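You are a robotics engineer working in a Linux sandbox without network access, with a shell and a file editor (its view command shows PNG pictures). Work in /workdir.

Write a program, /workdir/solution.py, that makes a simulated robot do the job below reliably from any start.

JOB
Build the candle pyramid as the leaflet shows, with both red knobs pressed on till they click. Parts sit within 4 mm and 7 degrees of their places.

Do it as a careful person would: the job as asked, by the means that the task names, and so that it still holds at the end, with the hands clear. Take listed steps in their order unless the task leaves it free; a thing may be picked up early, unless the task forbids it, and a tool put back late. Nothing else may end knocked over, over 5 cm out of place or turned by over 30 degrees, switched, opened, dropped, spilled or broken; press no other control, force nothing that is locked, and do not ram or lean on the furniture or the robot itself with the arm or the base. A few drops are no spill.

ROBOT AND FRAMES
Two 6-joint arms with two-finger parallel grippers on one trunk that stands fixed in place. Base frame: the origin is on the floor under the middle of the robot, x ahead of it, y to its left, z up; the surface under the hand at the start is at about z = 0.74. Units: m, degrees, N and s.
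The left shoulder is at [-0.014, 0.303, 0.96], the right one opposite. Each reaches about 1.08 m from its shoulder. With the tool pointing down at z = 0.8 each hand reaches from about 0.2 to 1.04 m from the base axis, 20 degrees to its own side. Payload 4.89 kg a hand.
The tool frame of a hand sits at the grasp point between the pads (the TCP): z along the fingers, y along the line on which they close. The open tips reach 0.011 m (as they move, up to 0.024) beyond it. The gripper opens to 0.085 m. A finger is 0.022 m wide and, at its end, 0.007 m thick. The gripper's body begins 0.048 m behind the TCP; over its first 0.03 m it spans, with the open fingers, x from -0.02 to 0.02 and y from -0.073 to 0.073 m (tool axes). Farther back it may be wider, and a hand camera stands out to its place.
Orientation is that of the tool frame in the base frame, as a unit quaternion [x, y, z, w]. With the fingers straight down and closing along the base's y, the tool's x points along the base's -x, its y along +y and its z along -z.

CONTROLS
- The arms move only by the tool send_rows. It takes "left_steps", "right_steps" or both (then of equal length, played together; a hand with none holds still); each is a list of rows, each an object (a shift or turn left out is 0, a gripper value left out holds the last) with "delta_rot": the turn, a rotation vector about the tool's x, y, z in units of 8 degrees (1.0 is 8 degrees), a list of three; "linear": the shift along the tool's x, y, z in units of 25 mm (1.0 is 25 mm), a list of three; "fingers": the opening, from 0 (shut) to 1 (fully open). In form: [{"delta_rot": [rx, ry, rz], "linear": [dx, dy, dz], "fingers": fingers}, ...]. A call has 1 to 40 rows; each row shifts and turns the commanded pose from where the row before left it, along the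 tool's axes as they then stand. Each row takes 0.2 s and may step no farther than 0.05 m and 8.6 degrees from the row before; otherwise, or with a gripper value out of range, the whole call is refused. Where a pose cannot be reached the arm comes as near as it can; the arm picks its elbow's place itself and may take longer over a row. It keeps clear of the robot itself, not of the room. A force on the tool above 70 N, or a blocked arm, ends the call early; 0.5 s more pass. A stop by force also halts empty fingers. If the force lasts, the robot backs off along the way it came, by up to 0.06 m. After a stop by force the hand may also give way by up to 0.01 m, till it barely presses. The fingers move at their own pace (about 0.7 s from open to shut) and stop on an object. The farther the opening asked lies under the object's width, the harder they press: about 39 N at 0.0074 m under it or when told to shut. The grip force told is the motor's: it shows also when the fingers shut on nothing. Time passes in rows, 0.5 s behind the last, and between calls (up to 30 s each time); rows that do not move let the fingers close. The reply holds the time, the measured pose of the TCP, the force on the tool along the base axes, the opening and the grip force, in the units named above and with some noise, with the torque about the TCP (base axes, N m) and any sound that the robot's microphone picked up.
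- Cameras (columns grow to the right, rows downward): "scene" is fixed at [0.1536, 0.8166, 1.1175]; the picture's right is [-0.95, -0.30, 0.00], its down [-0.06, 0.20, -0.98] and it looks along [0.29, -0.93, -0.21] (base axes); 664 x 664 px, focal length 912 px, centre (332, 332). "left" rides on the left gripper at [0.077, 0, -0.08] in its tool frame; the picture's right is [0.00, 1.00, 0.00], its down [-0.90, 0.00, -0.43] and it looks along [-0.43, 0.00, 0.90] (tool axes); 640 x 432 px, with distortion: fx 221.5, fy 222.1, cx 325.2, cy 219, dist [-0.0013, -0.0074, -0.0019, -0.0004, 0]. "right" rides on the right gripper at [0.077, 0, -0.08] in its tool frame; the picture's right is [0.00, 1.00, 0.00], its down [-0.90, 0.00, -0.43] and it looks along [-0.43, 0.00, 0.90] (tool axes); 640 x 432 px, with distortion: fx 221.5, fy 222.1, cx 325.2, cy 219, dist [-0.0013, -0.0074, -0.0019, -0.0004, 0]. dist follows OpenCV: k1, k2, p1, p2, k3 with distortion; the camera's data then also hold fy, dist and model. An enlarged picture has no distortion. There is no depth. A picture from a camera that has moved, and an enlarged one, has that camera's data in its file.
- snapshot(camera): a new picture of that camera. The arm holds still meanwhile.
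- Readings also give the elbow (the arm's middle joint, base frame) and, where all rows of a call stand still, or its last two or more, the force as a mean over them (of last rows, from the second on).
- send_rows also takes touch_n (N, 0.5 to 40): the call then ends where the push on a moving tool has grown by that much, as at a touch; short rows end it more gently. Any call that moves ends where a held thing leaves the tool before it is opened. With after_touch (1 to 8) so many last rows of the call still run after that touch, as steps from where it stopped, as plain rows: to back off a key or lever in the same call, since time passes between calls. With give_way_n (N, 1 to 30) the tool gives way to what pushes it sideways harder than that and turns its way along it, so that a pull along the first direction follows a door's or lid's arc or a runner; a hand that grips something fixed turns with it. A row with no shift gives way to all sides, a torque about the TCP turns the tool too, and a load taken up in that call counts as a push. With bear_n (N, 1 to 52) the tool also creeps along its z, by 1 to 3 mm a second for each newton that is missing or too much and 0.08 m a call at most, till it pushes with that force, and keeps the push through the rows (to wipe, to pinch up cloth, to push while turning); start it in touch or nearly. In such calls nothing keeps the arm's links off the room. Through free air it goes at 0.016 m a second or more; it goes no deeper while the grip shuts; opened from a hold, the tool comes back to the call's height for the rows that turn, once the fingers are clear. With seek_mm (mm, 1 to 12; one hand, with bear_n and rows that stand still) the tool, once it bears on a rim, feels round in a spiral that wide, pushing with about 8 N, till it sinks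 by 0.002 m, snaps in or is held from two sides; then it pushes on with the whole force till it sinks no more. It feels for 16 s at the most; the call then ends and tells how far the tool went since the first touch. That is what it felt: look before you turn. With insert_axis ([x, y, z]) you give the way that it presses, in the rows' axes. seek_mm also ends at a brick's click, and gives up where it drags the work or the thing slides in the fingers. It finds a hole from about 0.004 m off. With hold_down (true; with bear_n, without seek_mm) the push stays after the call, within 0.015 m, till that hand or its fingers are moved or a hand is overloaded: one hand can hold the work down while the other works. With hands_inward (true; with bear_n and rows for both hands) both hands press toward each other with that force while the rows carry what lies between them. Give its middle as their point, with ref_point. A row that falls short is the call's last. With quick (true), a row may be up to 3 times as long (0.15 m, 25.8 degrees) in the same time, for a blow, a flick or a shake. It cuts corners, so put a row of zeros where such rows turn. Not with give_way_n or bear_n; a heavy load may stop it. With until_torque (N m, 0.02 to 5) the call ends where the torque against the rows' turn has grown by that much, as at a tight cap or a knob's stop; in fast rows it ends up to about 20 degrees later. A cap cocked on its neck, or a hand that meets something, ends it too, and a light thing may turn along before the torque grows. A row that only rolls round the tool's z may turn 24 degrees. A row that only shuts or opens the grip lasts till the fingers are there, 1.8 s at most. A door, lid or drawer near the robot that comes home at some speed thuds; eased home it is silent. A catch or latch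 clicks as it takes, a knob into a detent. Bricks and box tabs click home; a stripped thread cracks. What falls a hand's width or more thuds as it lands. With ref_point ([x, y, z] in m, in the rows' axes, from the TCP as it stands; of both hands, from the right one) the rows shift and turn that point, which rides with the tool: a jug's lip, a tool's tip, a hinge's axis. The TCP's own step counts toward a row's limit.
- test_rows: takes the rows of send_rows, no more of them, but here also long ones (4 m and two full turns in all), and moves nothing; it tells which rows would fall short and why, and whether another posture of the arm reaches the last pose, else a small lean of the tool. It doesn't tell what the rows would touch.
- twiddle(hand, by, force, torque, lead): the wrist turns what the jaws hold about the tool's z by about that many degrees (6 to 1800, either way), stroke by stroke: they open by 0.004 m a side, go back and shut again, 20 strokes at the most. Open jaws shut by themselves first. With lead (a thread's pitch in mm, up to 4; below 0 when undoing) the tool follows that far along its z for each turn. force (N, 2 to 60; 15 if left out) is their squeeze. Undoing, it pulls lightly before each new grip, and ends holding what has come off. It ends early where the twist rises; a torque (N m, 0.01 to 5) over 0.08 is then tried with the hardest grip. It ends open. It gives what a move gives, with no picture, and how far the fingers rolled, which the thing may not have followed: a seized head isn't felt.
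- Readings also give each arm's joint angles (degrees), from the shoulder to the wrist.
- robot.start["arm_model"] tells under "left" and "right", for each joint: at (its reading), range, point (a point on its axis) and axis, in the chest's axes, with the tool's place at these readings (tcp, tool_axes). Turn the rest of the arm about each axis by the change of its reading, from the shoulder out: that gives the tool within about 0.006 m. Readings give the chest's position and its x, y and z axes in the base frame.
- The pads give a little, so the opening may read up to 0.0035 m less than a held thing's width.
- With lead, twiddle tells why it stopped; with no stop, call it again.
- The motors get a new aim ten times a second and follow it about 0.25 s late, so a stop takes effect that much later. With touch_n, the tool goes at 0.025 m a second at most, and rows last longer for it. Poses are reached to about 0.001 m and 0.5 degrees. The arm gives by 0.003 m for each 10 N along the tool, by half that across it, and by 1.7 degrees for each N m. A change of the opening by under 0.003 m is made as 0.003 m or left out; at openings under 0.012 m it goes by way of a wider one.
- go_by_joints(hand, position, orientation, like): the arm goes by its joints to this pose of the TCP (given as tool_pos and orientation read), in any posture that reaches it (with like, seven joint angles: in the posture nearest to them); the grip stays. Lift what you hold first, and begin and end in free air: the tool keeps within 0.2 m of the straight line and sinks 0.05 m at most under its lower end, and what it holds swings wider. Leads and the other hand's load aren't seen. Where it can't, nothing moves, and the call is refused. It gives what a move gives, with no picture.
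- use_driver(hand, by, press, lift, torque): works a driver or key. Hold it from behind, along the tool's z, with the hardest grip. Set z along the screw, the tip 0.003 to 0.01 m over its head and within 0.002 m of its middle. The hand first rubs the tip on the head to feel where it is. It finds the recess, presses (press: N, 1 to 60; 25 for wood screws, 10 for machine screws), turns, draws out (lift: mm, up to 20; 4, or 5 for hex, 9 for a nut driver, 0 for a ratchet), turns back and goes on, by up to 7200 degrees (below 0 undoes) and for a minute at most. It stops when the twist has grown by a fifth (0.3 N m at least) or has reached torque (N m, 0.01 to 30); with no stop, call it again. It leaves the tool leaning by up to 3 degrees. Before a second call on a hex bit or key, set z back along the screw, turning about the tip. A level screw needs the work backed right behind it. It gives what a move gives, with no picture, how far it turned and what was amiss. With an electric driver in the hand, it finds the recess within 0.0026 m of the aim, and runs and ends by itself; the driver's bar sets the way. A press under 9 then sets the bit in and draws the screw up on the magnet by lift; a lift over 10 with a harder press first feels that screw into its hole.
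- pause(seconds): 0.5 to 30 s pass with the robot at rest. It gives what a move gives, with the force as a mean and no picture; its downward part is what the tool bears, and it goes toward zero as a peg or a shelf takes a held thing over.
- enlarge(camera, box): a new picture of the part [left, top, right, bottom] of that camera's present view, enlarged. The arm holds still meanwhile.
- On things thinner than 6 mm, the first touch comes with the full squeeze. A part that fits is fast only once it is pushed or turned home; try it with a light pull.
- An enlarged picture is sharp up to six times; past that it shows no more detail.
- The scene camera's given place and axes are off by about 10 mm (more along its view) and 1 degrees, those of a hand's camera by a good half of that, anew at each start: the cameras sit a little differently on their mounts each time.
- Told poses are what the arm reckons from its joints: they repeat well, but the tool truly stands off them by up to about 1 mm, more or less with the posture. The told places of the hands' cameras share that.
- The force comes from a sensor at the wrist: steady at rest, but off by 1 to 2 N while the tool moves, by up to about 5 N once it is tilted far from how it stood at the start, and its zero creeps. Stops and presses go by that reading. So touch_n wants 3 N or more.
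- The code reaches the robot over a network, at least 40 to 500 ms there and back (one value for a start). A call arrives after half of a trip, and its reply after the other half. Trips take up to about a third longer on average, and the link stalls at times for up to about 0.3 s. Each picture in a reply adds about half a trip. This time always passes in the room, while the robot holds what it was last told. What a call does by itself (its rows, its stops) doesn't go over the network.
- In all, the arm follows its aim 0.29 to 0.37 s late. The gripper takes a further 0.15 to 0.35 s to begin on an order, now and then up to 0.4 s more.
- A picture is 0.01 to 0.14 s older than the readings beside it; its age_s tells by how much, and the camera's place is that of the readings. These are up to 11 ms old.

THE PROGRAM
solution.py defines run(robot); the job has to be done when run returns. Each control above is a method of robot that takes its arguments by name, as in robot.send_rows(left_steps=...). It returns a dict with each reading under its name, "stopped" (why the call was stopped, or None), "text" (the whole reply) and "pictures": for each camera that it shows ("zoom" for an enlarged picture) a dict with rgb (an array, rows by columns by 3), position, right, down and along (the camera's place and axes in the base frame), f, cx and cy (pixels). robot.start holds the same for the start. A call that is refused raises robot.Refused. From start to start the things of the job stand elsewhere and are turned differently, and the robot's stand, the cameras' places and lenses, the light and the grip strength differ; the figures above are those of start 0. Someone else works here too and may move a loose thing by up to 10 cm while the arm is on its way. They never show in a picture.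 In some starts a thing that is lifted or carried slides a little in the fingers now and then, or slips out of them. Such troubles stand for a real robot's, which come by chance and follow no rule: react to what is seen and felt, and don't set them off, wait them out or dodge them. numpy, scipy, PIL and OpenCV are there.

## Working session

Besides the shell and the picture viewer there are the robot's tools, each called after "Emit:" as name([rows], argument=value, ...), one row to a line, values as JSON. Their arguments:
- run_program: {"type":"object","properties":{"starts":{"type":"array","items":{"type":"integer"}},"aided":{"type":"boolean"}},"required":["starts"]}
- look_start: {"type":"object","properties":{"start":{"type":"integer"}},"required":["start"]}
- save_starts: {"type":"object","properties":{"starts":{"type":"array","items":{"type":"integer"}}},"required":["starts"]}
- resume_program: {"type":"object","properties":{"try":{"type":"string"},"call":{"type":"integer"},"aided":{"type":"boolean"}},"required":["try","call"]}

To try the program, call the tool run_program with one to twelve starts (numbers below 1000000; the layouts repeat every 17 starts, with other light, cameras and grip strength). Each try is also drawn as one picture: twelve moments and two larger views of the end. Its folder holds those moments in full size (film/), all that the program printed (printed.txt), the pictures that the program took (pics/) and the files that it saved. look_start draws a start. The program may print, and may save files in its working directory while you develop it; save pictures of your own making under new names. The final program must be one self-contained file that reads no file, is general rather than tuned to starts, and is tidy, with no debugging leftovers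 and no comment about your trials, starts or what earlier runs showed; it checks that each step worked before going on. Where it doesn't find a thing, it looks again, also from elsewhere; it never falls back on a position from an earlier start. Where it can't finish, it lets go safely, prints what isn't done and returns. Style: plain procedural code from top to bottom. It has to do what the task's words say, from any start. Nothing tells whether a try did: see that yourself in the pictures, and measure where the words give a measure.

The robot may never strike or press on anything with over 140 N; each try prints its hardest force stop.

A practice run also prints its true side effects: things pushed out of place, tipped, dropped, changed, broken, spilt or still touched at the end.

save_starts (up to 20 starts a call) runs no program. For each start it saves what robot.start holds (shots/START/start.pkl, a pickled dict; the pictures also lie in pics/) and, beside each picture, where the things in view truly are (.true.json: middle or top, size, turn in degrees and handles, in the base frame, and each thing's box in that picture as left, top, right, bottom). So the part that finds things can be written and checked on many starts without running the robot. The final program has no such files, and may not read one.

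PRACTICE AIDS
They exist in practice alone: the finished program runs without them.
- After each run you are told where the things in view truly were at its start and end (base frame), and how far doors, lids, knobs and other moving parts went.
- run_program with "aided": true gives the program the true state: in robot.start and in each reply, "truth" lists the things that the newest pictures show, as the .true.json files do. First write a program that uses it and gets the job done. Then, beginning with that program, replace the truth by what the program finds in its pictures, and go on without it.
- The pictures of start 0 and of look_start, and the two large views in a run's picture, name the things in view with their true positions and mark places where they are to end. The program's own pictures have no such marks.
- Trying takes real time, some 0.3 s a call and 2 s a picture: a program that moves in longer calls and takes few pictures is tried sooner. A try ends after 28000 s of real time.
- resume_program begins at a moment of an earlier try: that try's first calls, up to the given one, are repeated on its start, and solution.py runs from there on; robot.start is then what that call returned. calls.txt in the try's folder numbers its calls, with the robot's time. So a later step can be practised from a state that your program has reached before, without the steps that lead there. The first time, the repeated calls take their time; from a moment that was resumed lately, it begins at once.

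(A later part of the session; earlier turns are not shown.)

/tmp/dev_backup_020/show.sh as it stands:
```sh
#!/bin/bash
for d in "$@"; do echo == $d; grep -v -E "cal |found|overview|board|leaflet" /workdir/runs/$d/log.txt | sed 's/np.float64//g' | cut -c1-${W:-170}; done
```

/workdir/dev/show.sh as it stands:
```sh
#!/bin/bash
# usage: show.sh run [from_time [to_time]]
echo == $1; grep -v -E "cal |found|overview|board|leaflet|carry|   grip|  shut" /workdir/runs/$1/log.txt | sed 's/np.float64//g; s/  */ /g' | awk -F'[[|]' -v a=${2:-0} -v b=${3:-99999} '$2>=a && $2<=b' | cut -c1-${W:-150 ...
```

```bash
cd /workdir/dev; W=170 ./show.sh ../runs/036_start215 170 640
```

```text
== ../runs/036_start215
[170|100] base [27, 28] share 0.97 moved [-0.21 -0.49 -0.54] 0.07 0.03
[182|108] lower [-0.06 -0.26 -0.31] [-0.2 0. 1.2] True []
[190|116] inspect turntable [30, 31] share 0.71 moved [ 0.05 -0.51 -0.08] at [0.75 0.06 0.75] tilt 0.28
[190|116] seated turntable True 0.42 -0.08 0.29 False
[190|116] tree (0, 33, 12) right ('slant', (52.5), 'firm', (6.6), 'cost', (2.32)) 
[201|123] inspect tree [32, 33] share 0.94 moved [-2.97 -0.36 -1.22] at [0.55 0.09 0.75] tilt 99.44
[201|123] tree (0, 33, 12) right ('slant', (52.5), 'firm', (5.7), 'cost', (2.43)) 
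[224|137] inspect turntable [34, 35] share 0.85 moved [-0.39 0.14 0.18] at [0.75 0.06 0.75] tilt 0.31
[236|145] dip [ 0.18 -0.23 2.27] [ 0.2 0.2 -0.6] False []
[244|153] inspect tree [37, 38] share 0.93 moved [-6.3 -6.48 4.07] at [0.77 0.03 0.77] tilt 15.94
[244|153] seated tree True 3.41 3.01 15.97 False
[244|153] TROUBLE the tree is not in its seat
[282|179] find base 0.76 0.83 [0.75 0.06 0.76] -124.03
[296|188] review [46, 47, 48] 0.95 [0.21 0.46 0.62]
[296|188] review turntable 0.85 [ 0.22 0.19 15.02]
[304|194] inspect turntable [49, 50] share 0.86 moved [ 0.76 0.26 -0.12] at [0.75 0.06 0.75] tilt 0.06
[304|194] seated turntable True 0.42 -0.02 15.32 False
[328|211] inspect turntable [52, 53] share 0.77 moved [0.57 0.01 0.03] at [0.75 0.06 0.75] tilt 0.13
[328|211] seated turntable True 0.57 0.03 0.28 False
[328|211] ranked [0.74, 0.67, 0.6]
[328|211] ranked [0.54, 0.39, 0.35]
[328|211] near 0.65 [(0.74, 11), (0.73, 12), (0.7, 15), (0.53, 174), (0.53, 27)]
[328|211] tree (0, 33, 12) left ('slant', (0.0), 'firm', (8.4), 'cost', (0.32)) 
[365|218] inspect tree [54, 55] share 0.08 moved [12.6 -2.46 2.97] at [0.78 0.03 0.77] tilt 8.72
[370|224] near 0.26 [(0.15, 51), (0.14, 178), (0.14, 67), (0.13, 123), (0.12, 123)]
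[370|224] again tree [56, 57] share 0.13 moved [ -4.94 -12.39 -3.15] tilt 33.01
[370|224] TROUBLE the tree is not where it was
[419|251] find base 0.87 0.87 [0.75 0.06 0.76] -123.87
[432|260] review [65, 66, 67] 0.97 [ 0.05 0.01 -0.08]
[432|260] review turntable 0.86 [0.32 0.05 0.4 ]
[432|260] ranked [0.74, 0.67, 0.57]
[432|260] ranked [0.32, 0.31, 0.31]
[432|260] near 0.58 [(0.42, 20), (0.4, 145), (0.4, 131), (0.39, 18), (0.36, 148)]
[432|260] snowman (0, 33, 12) right ('slant', (60.0), 'firm', (7.2), 'cost', (2.79)) 
[475|268] inspect snowman [68, 69] share 0.63 moved [-1.65 -1.39 -1.45] at [0.4 0.12 0.75] tilt 99.19
[475|268] snowman (0, 33, 12) right ('slant', (60.0), 'firm', (6.1), 'cost', (2.38)) 
[498|283] inspect turntable [70, 71] share 0.75 moved [-0.6 -0.43 -0.2 ] at [0.75 0.06 0.75] tilt 0.34
[511|292] dip [0.16 0.1 4.36] [-0.5 0.3 1.1] True []
[514|294] dip [ 0.09 -0.02 4.26] [-0.7 0. 0.7] True []
[517|296] dip [ 0.21 -0.16 4.29] [-0.7 -0.2 1.1] True []
[525|302] dip [ 0.46 -0.41 5.67] [-0.2 0. 1.4] True []
[528|304] dip [ 0.46 -0.41 5.67] [ 0. -0.3 1.3] True []
[531|306] dip [ 0.56 -0.51 5.67] [-0.1 0. 1.4] True []
[540|312] dip [-0.02 -0.16 4.45] [-0.7 0.6 1.3] True []
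[543|314] dip [ 0.07 -0.4 4.39] [-0.4 0.5 0.4] True []
[546|316] dip [ 0.13 -0.48 4.31] [-0.2 0.4 0.7] True []
[554|322] dip [0.54 0.02 4.24] [0.7 0.9 1.5] True []
[557|324] dip [ 0.44 -0.28 4.14] [0.8 0.5 1.1] True []
[560|326] dip [ 0.44 -0.28 4.14] [0.6 0.6 1.4] True []
[568|332] dip [0.38 0.38 5.82] [-1.2 -0.3 1.1] True []
[571|334] dip [0.26 0.32 5.82] [-1. -0.3 1.2] True []
[574|336] dip [0.16 0.02 5.72] [-0.7 0.3 1.1] True []
[582|341] dip [ 0.31 -0.43 3.64] [ 0.5 -1. 2.9] False []
[590|346] dip [ 0.69 -0.59 4.04] [ 0.5 -0.3 3.2] False []
[591|348] TROUBLE the snowman does not go in
[609|357] astray [ 95.32 -91.4 -0.9 ] stopped in row 4 (right hand): the held thing left the tool; the commanded pose is now the measured one
[609|357] lost stopped in row 4 (right hand): the held thing left the tool; the commanded pose is now the measured one 0.0 [ 0.68 -0.11 1.03] ['heard: thud, thud']
[609|357] TROUBLE the snowman slipped out of the fingers
```

```bash
cd /workdir/dev; cat ov.py | head -20; sed -n '/^\[224|137/,/^\[244|153\] TROUBLE/p' ../runs/036_start215/log.txt | cut -c1-200; grep -n "TROUBLE" -B12 ../runs/036_start216/log.txt | cut -c1-190 | tail -14; grep -E "^ *(14[2-9]|150)\b" ../runs/036_start215/calls.txt | cut -c1-200; python3 ov.py 036_start215 34 36 37 38 54 70
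```

```text
from off import *
# usage: ov.py run n[:kind] ...  overlay of the looked-at thing (prior cyan; pose at the following view magenta)
run=sys.argv[1]; ims=[]
for a in sys.argv[2:]:
    if '_start' in a: run=a; continue
    n=int(a); v=load(run,n); th=v['thing']; im=v['rgb'][:,:,::-1].copy()
    if th: im=overlay(v,th['kind'],th['pose'],im)
    ims.append((im,f'{run[-7:]} {n} {th and th["kind"]}'))
mont([i for i,_ in ims],'/workdir/v/m.png',min(4,len(ims)),480,[l for _,l in ims])
[224|137]   inspect turntable [34, 35] share 0.85 moved [-0.39  0.14  0.18] at [0.75 0.06 0.75] tilt 0.31
[227|140]    grip 36 0.84 0.9
[227|140]   grip 36 share 0.9 shift [ 0.47 -0.06  0.08] foot [-0.09 -0.42  0.07] turn [-0.71  0.44  0.  ]
[236|145]   dip [ 0.18 -0.23  2.27] [ 0.2  0.2 -0.6] False []
[244|153]   inspect tree [37, 38] share 0.93 moved [-6.3  -6.48  4.07] at [0.77 0.03 0.77] tilt 15.94
[244|153]   seated tree True 3.41 3.01 15.97 False
[244|153] TROUBLE the tree is not in its seat
49-[172|119] tree (0, 33, 12) left ('slant', np.float64(-45.0), 'firm', np.float64(6.2), 'cost', np.float64(2.24)) 
50-[182|126]   shut 25.3 [0.5 0.8 1.7] [ 0.77 -0.13 -0.27]
51-[184|127]    carry [[0.3, 0.13, 0.8], [0.3, 0.13, 0.84], [0.64, 0.09, 0.84], [0.64, 0.09, 0.82]]
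52-[194|135]   inspect turntable [34, 35] share 0.74 moved [ 0.08  0.1  -0.08] at [0.63 0.05 0.75] tilt 0.16
53-[194|135]    carry [[0.6, 0.04, 0.86], [0.6, 0.04, 0.86], [0.64, 0.09, 0.86], [0.64, 0.09, 0.82]]
54-[197|138]    grip 36 0.89 0.94
55-[197|138]   grip 36 share 0.94 shift [-0.13  0.05 -0.08] foot [ 0.23 -0.03 -0.07] turn [ 0.6  -0.55 -0.  ]
56-[202|141]   dip [-0.12 -0.01  3.01] [-0.3 -0.4  0. ] False []
57-[210|149]   inspect tree [37, 38] share 0.06 moved [-0.29 -0.97  0.15] at [0.64 0.07 0.76] tilt 0.22
58-[214|155]    near 0.81 [(0.21, 90), (0.19, 142), (0.19, 0), (0.18, 41), (0.17, 95)]
59-[214|155]   again tree [39, 40] share 0.11 moved [11.05  3.64  0.  ] tilt 0.49
60-[214|155]   seated tree False 0.0 0.0 0.0 False
61:[214|155] TROUBLE the tree is not in its seat
142 230.4 s send_rows
143 231.8 s send_rows
144 233.2 s send_rows
145 236.2 s send_rows
146 237.8 s send_rows
147 240.0 s send_rows
148 240.4 s test_rows
149 242.0 s send_rows
150 242.2 s enlarge
```

View /workdir/v/m.png

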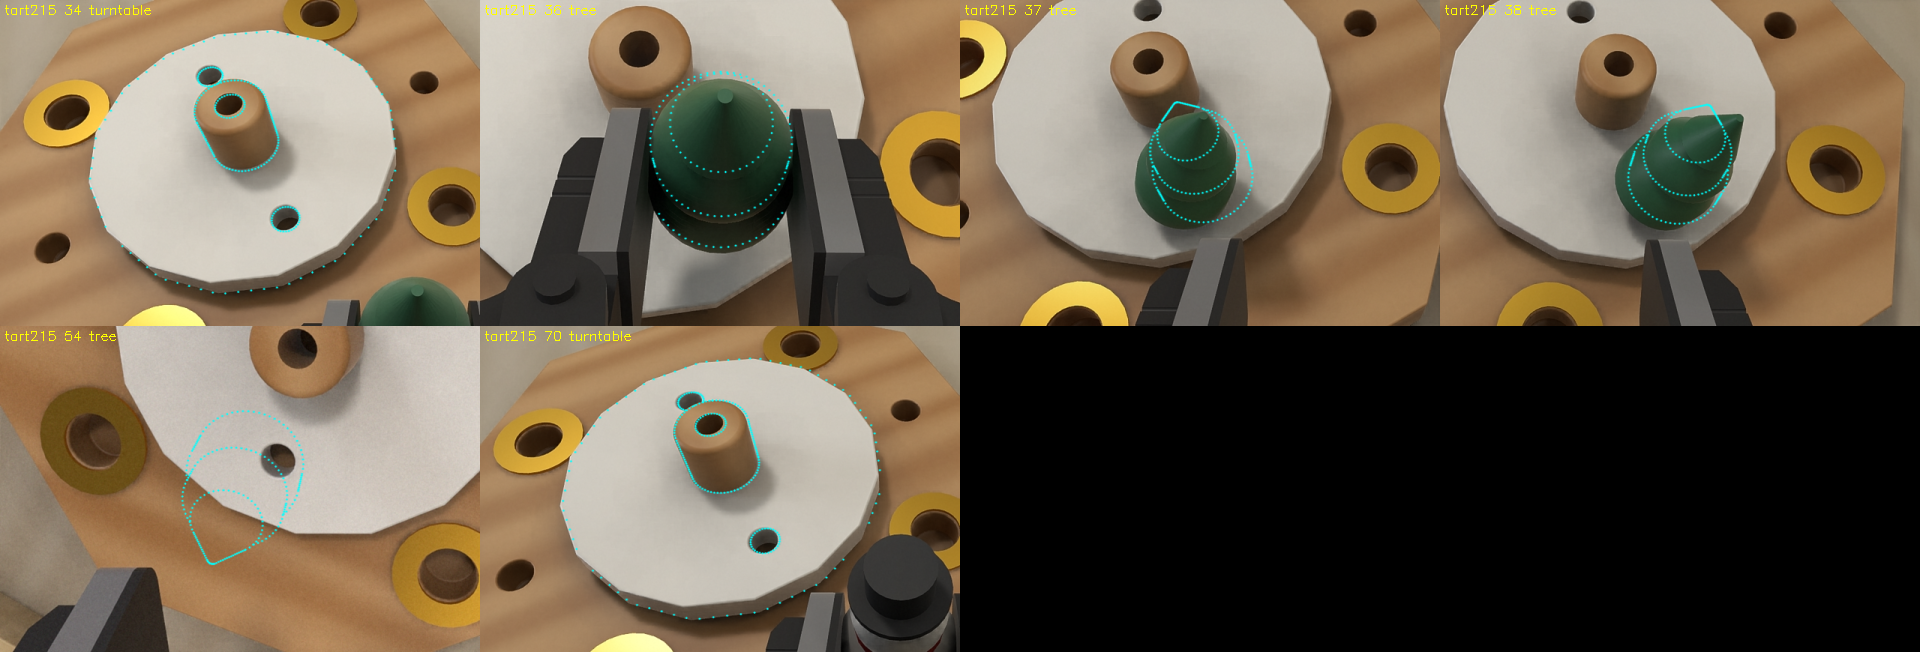

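```bash
cd /workdir/dev; cat > peek.py <<'EOF'
import numpy as np
from scipy.spatial.transform import Rotation
SEEN = {}
def tell(tag, r, hand):
    out = []
    for t in r.get('truth', []):
        for k in ('base', 'tree', 'snow', 'turnt'):
            if k in t['name']:
                c = np.round(np.array(t['centre']) * 1000).astype(int).tolist() + [t.get('yaw_deg', t.get('turn', t.get('turned')))]
                if SEEN.get(k) != c: out.append((k, c))
                SEEN[k] = c
    print(tag, np.round(np.array(r[hand + '_tool_pos']) * 1000, 1).tolist(), r[hand + '_contact_force'], r[hand + '_gripper_width'], r[hand + '_gripper_force'], out or '', [l for l in r['text'].split('\n') if 'heard' in l] or '')
    return r
def move(robot, r, hand, d, n=1, rest=1, fingers=None, **k):
    R = Rotation.from_quat(r[hand + '_orientation']).as_matrix()
    rows = [{'linear': (R.T @ np.array(d, float) / 25 / n).tolist()} for _ in range(n)] + [{} for _ in range(rest)]
    if fingers is not None: rows[0]['fingers'] = fingers / 85
    return robot.send_rows(**{hand + '_steps': rows}, **k)
EOF
cat peek.py > ../solution.py; cat >> ../solution.py <<'EOF'
def run(robot):
    h = 'right'; r = robot.start
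    print(r.get('truth', [None])[0])
    r = tell('start', robot.pause(seconds=0.5), h)
    r = tell('open', move(robot, r, h, (0, 0, 0), fingers=38), h)
    r = tell('pause', robot.pause(seconds=1), h)
    for _ in range(5):
        r = tell('up', move(robot, r, h, (0, 0, 10)), h)
EOF
```

```text
(no output)
```

Emit:
resume_program(try="036_start215", call=145, aided=true)

```text
start 215: the program ran to its end; ended at 247 s after 8 calls; force stops 0; side effects: none; picture: runs/037_start215/film.png
truly, at the start (base frame, m): pyramid base middle [0.746, 0.06, 0.751], turned 56.0 degrees; thin candle middle [0.484, 0.216, 0.778], turned -57.0 degrees; thin candle middle [0.523, 0.157, 0.778], turned -57.0 degrees; thin candle middle [0.531, 0.247, 0.778], turned -57.0 degrees; thin candle middle [0.57, 0.188, 0.778], turned -57.0 degrees; turned pillar middle [0.565, 0.299, 0.814], turned -57.0 degrees; turned pillar middle [0.631, 0.199, 0.814], turned -57.0 degrees; wooden tree middle [0.567, 0.066, 0.751], turned 32.0 degrees; wooden snowman middle [0.374, 0.109, 0.751], turned -51.0 degrees; thin spindle middle [0.598, 0.249, 0.817], turned -57.0 degrees; white turntable middle [0.827, -0.141, 0.767], turned -45.0 degrees; green beam middle [0.797, -0.228, 0.764], turned -45.0 degrees; vane wheel middle [1.044, -0.199, 0.778], turned -128.0 degrees; round knob middle [0.955, -0.1, 0.768], turned -23.0 degrees; round knob middle [0.873, -0.32, 0.768], turned -139.0 degrees; green t-shirt middle [0.685, 0.416, 0.775], its own corners (two of the hem, then the upper outer ends) [[0.631, 0.332, 0.742], [0.705, 0.386, 0.741], [0.786, 0.417, 0.741], [0.592, 0.461, 0.741]], the middle of its top edge [0.726, 0.512, 0.748], 22% lying open
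truly, at the end (base frame, m): pyramid base middle [0.746, 0.06, 0.751], turned 56.0 degrees; thin candle middle [0.484, 0.216, 0.778], turned -57.0 degrees; thin candle middle [0.523, 0.157, 0.778], turned -57.0 degrees; thin candle middle [0.531, 0.247, 0.778], turned -57.0 degrees; thin candle middle [0.57, 0.188, 0.778], turned -57.0 degrees; turned pillar middle [0.565, 0.299, 0.814], turned -57.0 degrees; turned pillar middle [0.631, 0.199, 0.814], turned -57.0 degrees; wooden tree middle [0.773, 0.041, 0.791], turned -139.0 degrees; wooden snowman middle [0.374, 0.109, 0.751], turned -51.0 degrees; thin spindle middle [0.598, 0.249, 0.817], turned -57.0 degrees; white turntable middle [0.746, 0.06, 0.771], turned 55.0 degrees; green beam middle [0.797, -0.228, 0.764], turned -45.0 degrees; vane wheel middle [1.044, -0.199, 0.778], turned -128.0 degrees; round knob middle [0.955, -0.1, 0.768], turned -23.0 degrees; round knob middle [0.873, -0.32, 0.768], turned -139.0 degrees; large peg board middle [0.902, -0.166, 0.749], turned -45.0 degrees
{'name': 'pyramid base', 'centre': [0.746, 0.06, 0.751], 'size': [0.184, 0.184, 0.022], 'yaw': 56.0, 'tilt': 0, 'foot_top_z': [0.74, 0.762]}
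start [779.3, 27.7, 794.5] [-1.2, -1.2, -0.4] 0.0251 28.9 [('base', [746, 60, 751, None]), ('tree', [773, 41, 793, None]), ('snow', [374, 109, 751, None]), ('turnt', [746, 60, 771, None])] 
open [779.3, 27.7, 794.5] [-1.0, -1.3, -0.5] 0.0381 0.0 [('tree', [773, 41, 791, None])] 
pause [779.3, 27.7, 794.5] [-1.0, -1.1, -0.4] 0.0381 0.0  
up [779.4, 27.3, 804.0] [-0.5, -1.0, -1.3] 0.0381 0.1  
up [779.4, 27.5, 814.8] [-0.7, -1.6, -1.0] 0.0381 0.1  
up [779.3, 27.7, 824.4] [-1.3, -1.1, -0.5] 0.0381 0.0  
up [779.4, 27.8, 834.5] [-0.9, -0.6, -1.0] 0.0381 0.1  
up [779.6, 27.5, 844.5] [-0.8, -0.4, -0.9] 0.0381 0.1
```

```bash
cd /workdir/dev; sed -i "s/\[t.get('yaw_deg', t.get('turn', t.get('turned')))\]/[t.get('yaw') if k in ('base', 'turnt') else None, t.get('tilt')]/" peek.py; cat peek.py > ../solution.py; cat >> ../solution.py <<'EOF'
def run(robot):
    h = 'right'
    tell('start', robot.start, h)
    r = tell('pause', robot.pause(seconds=0.5), h)
EOF
```

```text
(no output)
```

Emit:
resume_program(try="036_start215", call=146, aided=true)

```text
start 215: the program ran to its end; ended at 239 s after 1 calls; force stops 0; side effects: none; picture: runs/038_start215/film.png
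truly, at the start (base frame, m): pyramid base middle [0.746, 0.06, 0.751], turned 56.0 degrees; thin candle middle [0.484, 0.216, 0.778], turned -57.0 degrees; thin candle middle [0.523, 0.157, 0.778], turned -57.0 degrees; thin candle middle [0.531, 0.247, 0.778], turned -57.0 degrees; thin candle middle [0.57, 0.188, 0.778], turned -57.0 degrees; turned pillar middle [0.565, 0.299, 0.814], turned -57.0 degrees; turned pillar middle [0.631, 0.199, 0.814], turned -57.0 degrees; wooden tree middle [0.567, 0.066, 0.751], turned 32.0 degrees; wooden snowman middle [0.374, 0.109, 0.751], turned -51.0 degrees; thin spindle middle [0.598, 0.249, 0.817], turned -57.0 degrees; white turntable middle [0.827, -0.141, 0.767], turned -45.0 degrees; green beam middle [0.797, -0.228, 0.764], turned -45.0 degrees; vane wheel middle [1.044, -0.199, 0.778], turned -128.0 degrees; round knob middle [0.955, -0.1, 0.768], turned -23.0 degrees; round knob middle [0.873, -0.32, 0.768], turned -139.0 degrees; green t-shirt middle [0.685, 0.416, 0.775], its own corners (two of the hem, then the upper outer ends) [[0.631, 0.332, 0.742], [0.705, 0.386, 0.741], [0.786, 0.417, 0.741], [0.592, 0.461, 0.741]], the middle of its top edge [0.726, 0.512, 0.748], 22% lying open
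truly, at the end (base frame, m): pyramid base middle [0.746, 0.06, 0.751], turned 56.0 degrees; thin candle middle [0.484, 0.216, 0.778], turned -57.0 degrees; thin candle middle [0.523, 0.157, 0.778], turned -57.0 degrees; thin candle middle [0.531, 0.247, 0.778], turned -57.0 degrees; thin candle middle [0.57, 0.188, 0.778], turned -57.0 degrees; turned pillar middle [0.565, 0.299, 0.814], turned -57.0 degrees; turned pillar middle [0.631, 0.199, 0.814], turned -57.0 degrees; wooden tree middle [0.774, 0.038, 0.794], turned -172.0 degrees; wooden snowman middle [0.374, 0.109, 0.751], turned -51.0 degrees; thin spindle middle [0.598, 0.249, 0.817], turned -57.0 degrees; white turntable middle [0.746, 0.06, 0.771], turned 41.0 degrees; green beam middle [0.797, -0.228, 0.764], turned -45.0 degrees; vane wheel middle [1.044, -0.199, 0.778], turned -128.0 degrees; round knob middle [0.955, -0.1, 0.768], turned -23.0 degrees; round knob middle [0.873, -0.32, 0.768], turned -139.0 degrees; large peg board middle [0.902, -0.166, 0.749], turned -45.0 degrees
start [779.3, 27.7, 794.5] [-1.1, -1.1, -0.3] 0.0381 0.1 [('base', [746, 60, 751, 56.0, 0]), ('tree', [774, 38, 794, None, 16]), ('snow', [374, 109, 751, None, 99]), ('turnt', [746, 60, 771, 41.0, 0])] 
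pause [779.3, 27.7, 794.5] [-1.0, -1.3, -0.5] 0.0381 0.0
```

```bash
cd /workdir/dev; cat peek.py > ../solution.py; cat >> ../solution.py <<'EOF'
def tree(r):
    t = [t for t in r['truth'] if 'tree' in t['name']][0]; u = [t for t in r['truth'] if 'turnt' in t['name']][0]
    return np.array(t['centre']) * 1000, t['tilt'], t['yaw'], u['yaw'], u['tilt']
def run(robot):
    h = 'right'; r = robot.pause(seconds=0.5)
    r = move(robot, r, h, (0, 0, 0), fingers=34)
    r = move(robot, r, h, (0, 0, -2.2))
    for lift, n in ((0.8, 25), (1.6, 12), (3, 15)):
        out = []
        for k in range(n):
            a = tree(r); z0 = r[h + '_tool_pos'][2]
            r = move(robot, r, h, (0, 0, 0), fingers=0); b = tree(r)
            r = move(robot, r, h, (0, 0, lift)); c = tree(r); dz = (r[h + '_tool_pos'][2] - z0) * 1000
            r = move(robot, r, h, (0, 0, 0), fingers=34); d = tree(r)
            out.append(f'{dz:.1f}:{d[2] - c[2]:.0f},{d[3] - c[3]:.0f}' + (f' close {b[2] - a[2]:.0f},{b[3] - a[3]:.0f}' if abs(b[3] - a[3]) > 1 else '') + (f' lift{c[3] - b[3]:.0f}' if abs(c[3] - b[3]) > 1 else ''))
            if d[1] > 4 or d[0][2] > 792.5 or abs(d[3] - 55) > 6:
                print(lift, ' | '.join(out), 'POP', a, b, c, d); return
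            r = move(robot, r, h, (0, 0, -lift))
        print(lift, ' | '.join(out))
EOF
```

```text
(no output)
```

Emit:
resume_program(try="036_start215", call=145, aided=true)

```text
start 215: the program ran to its end; ended at 262 s after 18 calls; force stops 0; side effects: pyramid turntable is still touched; picture: runs/039_start215/film.png
truly, at the start (base frame, m): pyramid base middle [0.746, 0.06, 0.751], turned 56.0 degrees; thin candle middle [0.484, 0.216, 0.778], turned -57.0 degrees; thin candle middle [0.523, 0.157, 0.778], turned -57.0 degrees; thin candle middle [0.531, 0.247, 0.778], turned -57.0 degrees; thin candle middle [0.57, 0.188, 0.778], turned -57.0 degrees; turned pillar middle [0.565, 0.299, 0.814], turned -57.0 degrees; turned pillar middle [0.631, 0.199, 0.814], turned -57.0 degrees; wooden tree middle [0.567, 0.066, 0.751], turned 32.0 degrees; wooden snowman middle [0.374, 0.109, 0.751], turned -51.0 degrees; thin spindle middle [0.598, 0.249, 0.817], turned -57.0 degrees; white turntable middle [0.827, -0.141, 0.767], turned -45.0 degrees; green beam middle [0.797, -0.228, 0.764], turned -45.0 degrees; vane wheel middle [1.044, -0.199, 0.778], turned -128.0 degrees; round knob middle [0.955, -0.1, 0.768], turned -23.0 degrees; round knob middle [0.873, -0.32, 0.768], turned -139.0 degrees; green t-shirt middle [0.685, 0.416, 0.775], its own corners (two of the hem, then the upper outer ends) [[0.631, 0.332, 0.742], [0.705, 0.386, 0.741], [0.786, 0.417, 0.741], [0.592, 0.461, 0.741]], the middle of its top edge [0.726, 0.512, 0.748], 22% lying open
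truly, at the end (base frame, m): pyramid base middle [0.746, 0.06, 0.751], turned 56.0 degrees; thin candle middle [0.484, 0.216, 0.778], turned -57.0 degrees; thin candle middle [0.523, 0.157, 0.778], turned -57.0 degrees; thin candle middle [0.531, 0.247, 0.778], turned -57.0 degrees; thin candle middle [0.57, 0.188, 0.778], turned -57.0 degrees; turned pillar middle [0.565, 0.299, 0.814], turned -57.0 degrees; turned pillar middle [0.631, 0.199, 0.814], turned -57.0 degrees; wooden tree middle [0.856, 0.006, 0.76], turned 139.0 degrees; wooden snowman middle [0.374, 0.109, 0.751], turned -51.0 degrees; thin spindle middle [0.598, 0.249, 0.817], turned -57.0 degrees; white turntable middle [0.746, 0.059, 0.773], turned 53.0 degrees; green beam middle [0.797, -0.228, 0.764], turned -45.0 degrees; vane wheel middle [1.044, -0.199, 0.778], turned -128.0 degrees; round knob middle [0.955, -0.1, 0.768], turned -23.0 degrees; round knob middle [0.873, -0.32, 0.768], turned -139.0 degrees; large peg board middle [0.902, -0.166, 0.749], turned -45.0 degrees
0.8 0.0:-3,-4 | 0.4:-3,-3 close 3,3 | 0.7:-2,-3 close 3,4 | 0.5:-32,-3 close 2,3 POP (array([773.,  39., 791.]), 4, -141.0, 53.0, 4) (array([774.,  40., 791.]), 4, -139.0, 56.0, 4) (array([774.,  40., 791.]), 4, -139.0, 56.0, 4) (array([854.,   2., 763.]), 47, -171.0, 53.0, 4)
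```

```bash
cd /workdir/dev; for s in 210 212 216 218; do grep -h "dip \|^\[[0-9|]*\] \(tree\|snowman\) \|seated \(tree\|snow\)" ../runs/036_start$s/log.txt | sed 's/np.float64//g' | cut -c1-125 | awk -v s=$s '/slant/{last=$0; next} {if(last!="")print s, last; last=""; print s, $0}'; done
```

```text
210 [218|121] snowman (0, 33, 12) right ('slant', (-45.0), 'firm', (7.1), 'cost', (2.45)) 
210 [254|144]   dip [ 0.4  -0.14  2.23] [-0.9 -0.5  1.1] False []
210 [263|152]   seated snowman True 0.13 0.47 0.11 False
210 [275|159] tree (0, -33, 12) right ('slant', (-52.5), 'firm', (6.8), 'cost', (2.24)) 
210 [310|181]   dip [-0.59 -0.11  1.95] [1.1 1.5 0.9] False []
210 [320|187]   dip [-0.01 -1.04  2.48] [-0.1 -0.6  0.1] False []
210 [329|195]   seated tree True 1.43 0.35 0.14 False
212 [185|119] snowman (0, 33, 12) left ('slant', (-45.0), 'firm', (6.9), 'cost', (2.15)) 
212 [217|141]   dip [0.07 0.31 1.56] [ 0.   0.1 -0.3] False []
212 [230|155]   seated snowman True 0.17 -0.26 0.08 False
212 [362|197] tree (0, -33, 12) right ('slant', (-52.5), 'firm', (6.3), 'cost', (2.29)) 
212 [392|217]   dip [ 0.1  -0.05  2.5 ] [0.3 0.1 0.4] False []
212 [400|225]   seated tree True 0.49 0.11 0.06 False
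216 [172|119] tree (0, 33, 12) left ('slant', (-45.0), 'firm', (6.2), 'cost', (2.24)) 
216 [202|141]   dip [-0.12 -0.01  3.01] [-0.3 -0.4  0. ] False []
216 [214|155]   seated tree False 0.0 0.0 0.0 False
216 [338|227] snowman (0, 33, 12) left ('slant', (52.5), 'firm', (6.8), 'cost', (2.2)) 
216 [370|250]   dip [0.   0.13 2.2 ] [-0.3  0.1  0.5] False []
216 [377|258]   seated snowman True 0.28 0.08 0.2 False
216 [385|265] tree (0, -33, 12) left ('slant', (-60.0), 'firm', (5.8), 'cost', (3.0)) 
216 [417|287]   dip [ 1.07 -0.64  2.57] [ 0.5 -0.2  1.4] False []
216 [425|295]   seated tree True 0.79 0.24 0.1 False
218 [196|123] tree (0, 33, 12) left ('slant', (7.5), 'firm', (8.9), 'cost', (0.44)) 
218 [230|144]   dip [-0.52 -0.09  1.71] [-0.2  0.7  0.3] False []
218 [238|152]   seated tree True 0.57 0.6 0.31 False
218 [246|159] snowman (0, -33, 12) left ('slant', (-52.5), 'firm', (6.8), 'cost', (2.2)) 
218 [277|180]   dip [0.17 0.14 2.18] [ 0.  -0.1  0.4] False []
218 [285|188]   seated snowman True 0.33 0.28 0.14 False
```

```bash
cd /workdir/dev; cat peek.py > ../solution.py; cat >> ../solution.py <<'EOF'
def tree(r):
    t = [t for t in r['truth'] if 'tree' in t['name']][0]; u = [t for t in r['truth'] if 'turnt' in t['name']][0]
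    return np.round(np.array(t['centre']) * 1000).tolist(), t['tilt'], t['yaw'], u['yaw'], u['tilt']
def run(robot):
    h = 'left'; r = robot.pause(seconds=0.5)
    r = move(robot, r, h, (0, 0, 0), fingers=34)
    r = move(robot, r, h, (0, 0, -0.8))
    for lift, n in ((0.0, 12), (1.0, 15), (2.5, 20)):
        out = []
        for k in range(n):
            a = tree(r); z0 = r[h + '_tool_pos'][2]
            r = move(robot, r, h, (0, 0, 0), fingers=0); b = tree(r)
            if lift: r = move(robot, r, h, (0, 0, lift))
            c = tree(r); dz = (r[h + '_tool_pos'][2] - z0) * 1000
            r = move(robot, r, h, (0, 0, 0), fingers=34); d = tree(r)
            out.append(f'{dz:.1f}:{d[2] - c[2]:.0f},{d[3] - c[3]:.0f}' + (f' t{c[4]}' if c[4] else '') + (f' close {b[2] - a[2]:.0f},{b[3] - a[3]:.0f}' if abs(b[3] - a[3]) > 1 else ''))
            if d[1] > 4 or d[0][2] > 792.5 or abs(d[3] - c[3]) > 6:
                print(lift, ' | '.join(out), 'POP', a, b, c, d); return
            if lift: r = move(robot, r, h, (0, 0, -lift))
        print(lift, ' | '.join(out))
EOF
```

```text
(no output)
```

Emit:
resume_program(try="036_start218", call=144, aided=true)

```text
start 218: the program ran to its end; ended at 238 s after 5 calls; force stops 0; side effects: none; picture: runs/040_start218/film.png
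truly, at the start (base frame, m): pyramid base middle [0.668, 0.152, 0.751], turned -115.0 degrees; thin candle middle [0.448, 0.322, 0.778], turned -53.0 degrees; thin candle middle [0.49, 0.266, 0.778], turned -53.0 degrees; thin candle middle [0.493, 0.355, 0.778], turned -53.0 degrees; thin candle middle [0.535, 0.299, 0.778], turned -53.0 degrees; turned pillar middle [0.524, 0.409, 0.814], turned -53.0 degrees; turned pillar middle [0.596, 0.313, 0.814], turned -53.0 degrees; wooden tree middle [0.403, 0.288, 0.778], turned -53.0 degrees; wooden snowman middle [0.525, 0.146, 0.751], turned 41.0 degrees; thin spindle middle [0.56, 0.361, 0.817], turned -53.0 degrees; white turntable middle [0.792, -0.035, 0.767], turned -45.0 degrees; green beam middle [0.762, -0.122, 0.764], turned -45.0 degrees; vane wheel middle [1.002, -0.081, 0.778], turned 46.0 degrees; round knob middle [0.841, -0.134, 0.768], turned 135.0 degrees; round knob middle [0.868, -0.241, 0.768], turned 129.0 degrees; green t-shirt middle [0.65, 0.522, 0.775], its own corners (two of the hem, then the upper outer ends) [[0.596, 0.438, 0.742], [0.669, 0.492, 0.741], [0.75, 0.523, 0.741], [0.556, 0.567, 0.741]], the middle of its top edge [0.691, 0.618, 0.748], 22% lying open
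truly, at the end (base frame, m): pyramid base middle [0.668, 0.152, 0.751], turned -115.0 degrees; thin candle middle [0.448, 0.322, 0.778], turned -53.0 degrees; thin candle middle [0.49, 0.266, 0.778], turned -53.0 degrees; thin candle middle [0.493, 0.355, 0.778], turned -53.0 degrees; thin candle middle [0.535, 0.299, 0.778], turned -53.0 degrees; turned pillar middle [0.524, 0.409, 0.814], turned -53.0 degrees; turned pillar middle [0.595, 0.313, 0.814], turned -53.0 degrees; wooden tree middle [0.84, 0.146, 0.752], turned -52.0 degrees; wooden snowman middle [0.525, 0.146, 0.751], turned 41.0 degrees; thin spindle middle [0.56, 0.361, 0.817], turned -53.0 degrees; white turntable middle [0.668, 0.153, 0.771], turned -122.0 degrees; green beam middle [0.762, -0.122, 0.764], turned -45.0 degrees; vane wheel middle [1.002, -0.081, 0.778], turned 46.0 degrees; round knob middle [0.841, -0.134, 0.768], turned 135.0 degrees; round knob middle [0.868, -0.241, 0.768], turned 129.0 degrees; large peg board middle [0.866, -0.06, 0.749], turned -45.0 degrees
0.0 -1.0:0,0 POP ([840.0, 146.0, 752.0], 99, -52.0, -122.0, 0) ([840.0, 146.0, 752.0], 99, -52.0, -122.0, 0) ([840.0, 146.0, 752.0], 99, -52.0, -122.0, 0) ([840.0, 146.0, 752.0], 99, -52.0, -122.0, 0)
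```

```bash
cd /workdir/dev; cat >> peek.py <<'EOF'
def fig(r, name='tree'):
    t = [t for t in r['truth'] if name in t['name']][0]; u = [t for t in r['truth'] if 'turnt' in t['name']][0]
    return np.round(np.array(t['centre']) * 1000).tolist(), t['tilt'], t['yaw'], u['yaw'], u['tilt']
EOF
cat peek.py > ../solution.py; cat >> ../solution.py <<'EOF'
def run(robot):
    h = 'left'; r = tell('start', robot.pause(seconds=0.5), h)
    r = tell('down', move(robot, r, h, (0, 0, -0.8), rest=3), h)
    r = tell('down', move(robot, r, h, (0, 0, -0.7), rest=3), h)
    out = []
    for k in range(30):
        c = fig(r)
        r = move(robot, r, h, (0, 0, 0), fingers=34); d = fig(r)
        out.append(f'o{d[2] - c[2]:.0f},{d[3] - c[3]:.0f}' + (f't{c[4]}' if c[4] else ''))
        if d[1] > 4 or d[0][2] > 792.5 or abs(d[3] - c[3]) > 6:
            print(' '.join(out), 'POP', c, d); return
        r = move(robot, r, h, (0, 0, 0), fingers=0); b = fig(r)
        out.append(f'c{b[2] - d[2]:.0f},{b[3] - d[3]:.0f}')
    print(' '.join(out)); tell('end', r, h)
EOF
```

```text
(no output)
```

Emit:
resume_program(try="036_start218", call=144, aided=true)

```text
start 218: the program ran to its end; ended at 336 s after 63 calls; force stops 0; side effects: pyramid tree is still touched; pyramid turntable is still touched; picture: runs/041_start218/film.png
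truly, at the start (base frame, m): pyramid base middle [0.668, 0.152, 0.751], turned -115.0 degrees; thin candle middle [0.448, 0.322, 0.778], turned -53.0 degrees; thin candle middle [0.49, 0.266, 0.778], turned -53.0 degrees; thin candle middle [0.493, 0.355, 0.778], turned -53.0 degrees; thin candle middle [0.535, 0.299, 0.778], turned -53.0 degrees; turned pillar middle [0.524, 0.409, 0.814], turned -53.0 degrees; turned pillar middle [0.596, 0.313, 0.814], turned -53.0 degrees; wooden tree middle [0.403, 0.288, 0.778], turned -53.0 degrees; wooden snowman middle [0.525, 0.146, 0.751], turned 41.0 degrees; thin spindle middle [0.56, 0.361, 0.817], turned -53.0 degrees; white turntable middle [0.792, -0.035, 0.767], turned -45.0 degrees; green beam middle [0.762, -0.122, 0.764], turned -45.0 degrees; vane wheel middle [1.002, -0.081, 0.778], turned 46.0 degrees; round knob middle [0.841, -0.134, 0.768], turned 135.0 degrees; round knob middle [0.868, -0.241, 0.768], turned 129.0 degrees; green t-shirt middle [0.65, 0.522, 0.775], its own corners (two of the hem, then the upper outer ends) [[0.596, 0.438, 0.742], [0.669, 0.492, 0.741], [0.75, 0.523, 0.741], [0.556, 0.567, 0.741]], the middle of its top edge [0.691, 0.618, 0.748], 22% lying open
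truly, at the end (base frame, m): pyramid base middle [0.668, 0.152, 0.751], turned -115.0 degrees; thin candle middle [0.448, 0.322, 0.778], turned -53.0 degrees; thin candle middle [0.49, 0.266, 0.778], turned -53.0 degrees; thin candle middle [0.493, 0.355, 0.778], turned -53.0 degrees; thin candle middle [0.535, 0.299, 0.778], turned -53.0 degrees; turned pillar middle [0.524, 0.409, 0.814], turned -53.0 degrees; turned pillar middle [0.595, 0.313, 0.814], turned -53.0 degrees; wooden tree middle [0.698, 0.139, 0.791], turned -14.0 degrees; wooden snowman middle [0.525, 0.146, 0.751], turned 41.0 degrees; thin spindle middle [0.56, 0.361, 0.817], turned -53.0 degrees; white turntable middle [0.668, 0.152, 0.771], turned -115.0 degrees; green beam middle [0.762, -0.122, 0.764], turned -45.0 degrees; vane wheel middle [1.002, -0.081, 0.778], turned 46.0 degrees; round knob middle [0.841, -0.134, 0.768], turned 135.0 degrees; round knob middle [0.868, -0.241, 0.768], turned 129.0 degrees; large peg board middle [0.866, -0.06, 0.749], turned -45.0 degrees
start [699.9, 137.4, 798.1] [-0.1, 0.3, 0.9] 0.0256 36.9 [('base', [668, 152, 751, -115.0, 0]), ('tree', [698, 139, 793, None, 0]), ('snow', [525, 146, 751, None, 99]), ('turnt', [668, 153, 771, -114.0, 0])] 
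down [699.9, 137.4, 798.1] [-0.3, 0.2, 1.0] 0.0256 36.7  
down [699.9, 137.5, 797.1] [-0.2, 0.3, 1.0] 0.0256 36.9 [('tree', [698, 139, 792, None, 0])] 
o1,0 c0,0 o0,0 c0,0 o0,-1 c1,0 o0,0 c0,0 o0,0 c0,0 o1,1 c0,0 o0,0 c0,0 o0,0 c2,-1 o0,0 c0,0 o0,0 c0,0 o0,0 c0,0 o0,0 c0,0 o0,0 c-1,0 o0,0 c0,0 o0,0 c0,0 o0,0 c0,0 o1,0 c-1,0 o0,0 c0,0 o0,0 c0,0 o0,0 c0,0 o0,0 c0,0 o0,0 c0,0 o0,0 c0,0 o0,0 c0,0 o0,0 c0,0 o0,0 c0,0 o0,0 c0,0 o0,0 c0,0 o0,0 c0,0 o0,0 c0,0
end [699.5, 136.7, 796.3] [-0.2, 0.1, 0.2] 0.0256 37.2 [('tree', [698, 139, 791, None, 0]), ('turnt', [668, 152, 771, -115.0, 0])]
```

```bash
cd /workdir/dev; cat peek.py > ../solution.py; cat >> ../solution.py <<'EOF'
def run(robot):
    h = 'left'; r = robot.pause(seconds=0.5)
    r = move(robot, r, h, (0, 0, -1.5), rest=3)
    r = move(robot, r, h, (0, 0, 0), fingers=34)
    r = move(robot, r, h, (0, 0, 0.7))
    for lift, n in ((0.9, 22), (1.5, 12), (2.5, 12)):
        out = []
        for k in range(n):
            r = move(robot, r, h, (0, 0, 0), fingers=0); b = fig(r); z0 = r[h + '_tool_pos'][2]
            r = move(robot, r, h, (0, 0, lift + 2), rest=0); r = move(robot, r, h, (0, 0, -2), rest=2)
            c = fig(r); dz = (r[h + '_tool_pos'][2] - z0) * 1000
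            r = move(robot, r, h, (0, 0, 0), fingers=34); d = fig(r)
            out.append(f'{dz:.1f}:{d[2] - c[2]:.0f},{d[3] - c[3]:.0f}')
            if d[1] > 4 or d[0][2] > 792.5 or abs(d[3] - c[3]) > 6:
                print(lift, ' | '.join(out), 'POP', b, c, d); return
            r = move(robot, r, h, (0, 0, -lift), rest=2)
        print(lift, ' | '.join(out))
EOF
```

```text
(no output)
```

Emit:
resume_program(try="036_start218", call=144, aided=true)

```text
start 218: the program ran to its end; ended at 408 s after 123 calls; force stops 0; side effects: none; picture: runs/042_start218/film.png
truly, at the start (base frame, m): pyramid base middle [0.668, 0.152, 0.751], turned -115.0 degrees; thin candle middle [0.448, 0.322, 0.778], turned -53.0 degrees; thin candle middle [0.49, 0.266, 0.778], turned -53.0 degrees; thin candle middle [0.493, 0.355, 0.778], turned -53.0 degrees; thin candle middle [0.535, 0.299, 0.778], turned -53.0 degrees; turned pillar middle [0.524, 0.409, 0.814], turned -53.0 degrees; turned pillar middle [0.596, 0.313, 0.814], turned -53.0 degrees; wooden tree middle [0.403, 0.288, 0.778], turned -53.0 degrees; wooden snowman middle [0.525, 0.146, 0.751], turned 41.0 degrees; thin spindle middle [0.56, 0.361, 0.817], turned -53.0 degrees; white turntable middle [0.792, -0.035, 0.767], turned -45.0 degrees; green beam middle [0.762, -0.122, 0.764], turned -45.0 degrees; vane wheel middle [1.002, -0.081, 0.778], turned 46.0 degrees; round knob middle [0.841, -0.134, 0.768], turned 135.0 degrees; round knob middle [0.868, -0.241, 0.768], turned 129.0 degrees; green t-shirt middle [0.65, 0.522, 0.775], its own corners (two of the hem, then the upper outer ends) [[0.596, 0.438, 0.742], [0.669, 0.492, 0.741], [0.75, 0.523, 0.741], [0.556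, 0.567, 0.741]], the middle of its top edge [0.691, 0.618, 0.748], 22% lying open
truly, at the end (base frame, m): pyramid base middle [0.668, 0.152, 0.751], turned -115.0 degrees; thin candle middle [0.448, 0.322, 0.778], turned -53.0 degrees; thin candle middle [0.49, 0.266, 0.778], turned -53.0 degrees; thin candle middle [0.493, 0.355, 0.778], turned -53.0 degrees; thin candle middle [0.535, 0.299, 0.778], turned -53.0 degrees; turned pillar middle [0.524, 0.409, 0.814], turned -53.0 degrees; turned pillar middle [0.595, 0.313, 0.814], turned -53.0 degrees; wooden tree middle [0.7, 0.143, 0.791], turned -6.0 degrees; wooden snowman middle [0.525, 0.146, 0.751], turned 41.0 degrees; thin spindle middle [0.56, 0.361, 0.817], turned -53.0 degrees; white turntable middle [0.668, 0.152, 0.771], turned -106.0 degrees; green beam middle [0.762, -0.122, 0.764], turned -45.0 degrees; vane wheel middle [1.002, -0.081, 0.778], turned 46.0 degrees; round knob middle [0.841, -0.134, 0.768], turned 135.0 degrees; round knob middle [0.868, -0.241, 0.768], turned 129.0 degrees; large peg board middle [0.866, -0.06, 0.749], turned -45.0 degrees
0.9 0.6:1,0 | 0.8:2,0 | 0.6:1,0 | 1.3:0,0 | 0.7:1,0 | 1.1:0,0 | 1.3:0,0 | 1.1:1,0 | 0.3:0,0 | 0.7:0,0 | 1.0:0,0 | 0.7:0,0 | 0.5:0,0 | 1.1:0,0 | 0.9:0,0 | 0.5:0,0 | 1.3:0,0 | 1.1:0,0 | 0.8:0,0 | 1.1:0,0 | 0.1:0,0 | 0.0:0,0
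1.5 2.1:0,0 | 1.8:3,8 POP ([698.0, 139.0, 792.0], 0, -9.0, -114.0, 0) ([698.0, 139.0, 793.0], 0, -9.0, -114.0, 0) ([700.0, 143.0, 791.0], 0, -6.0, -106.0, 0)
```

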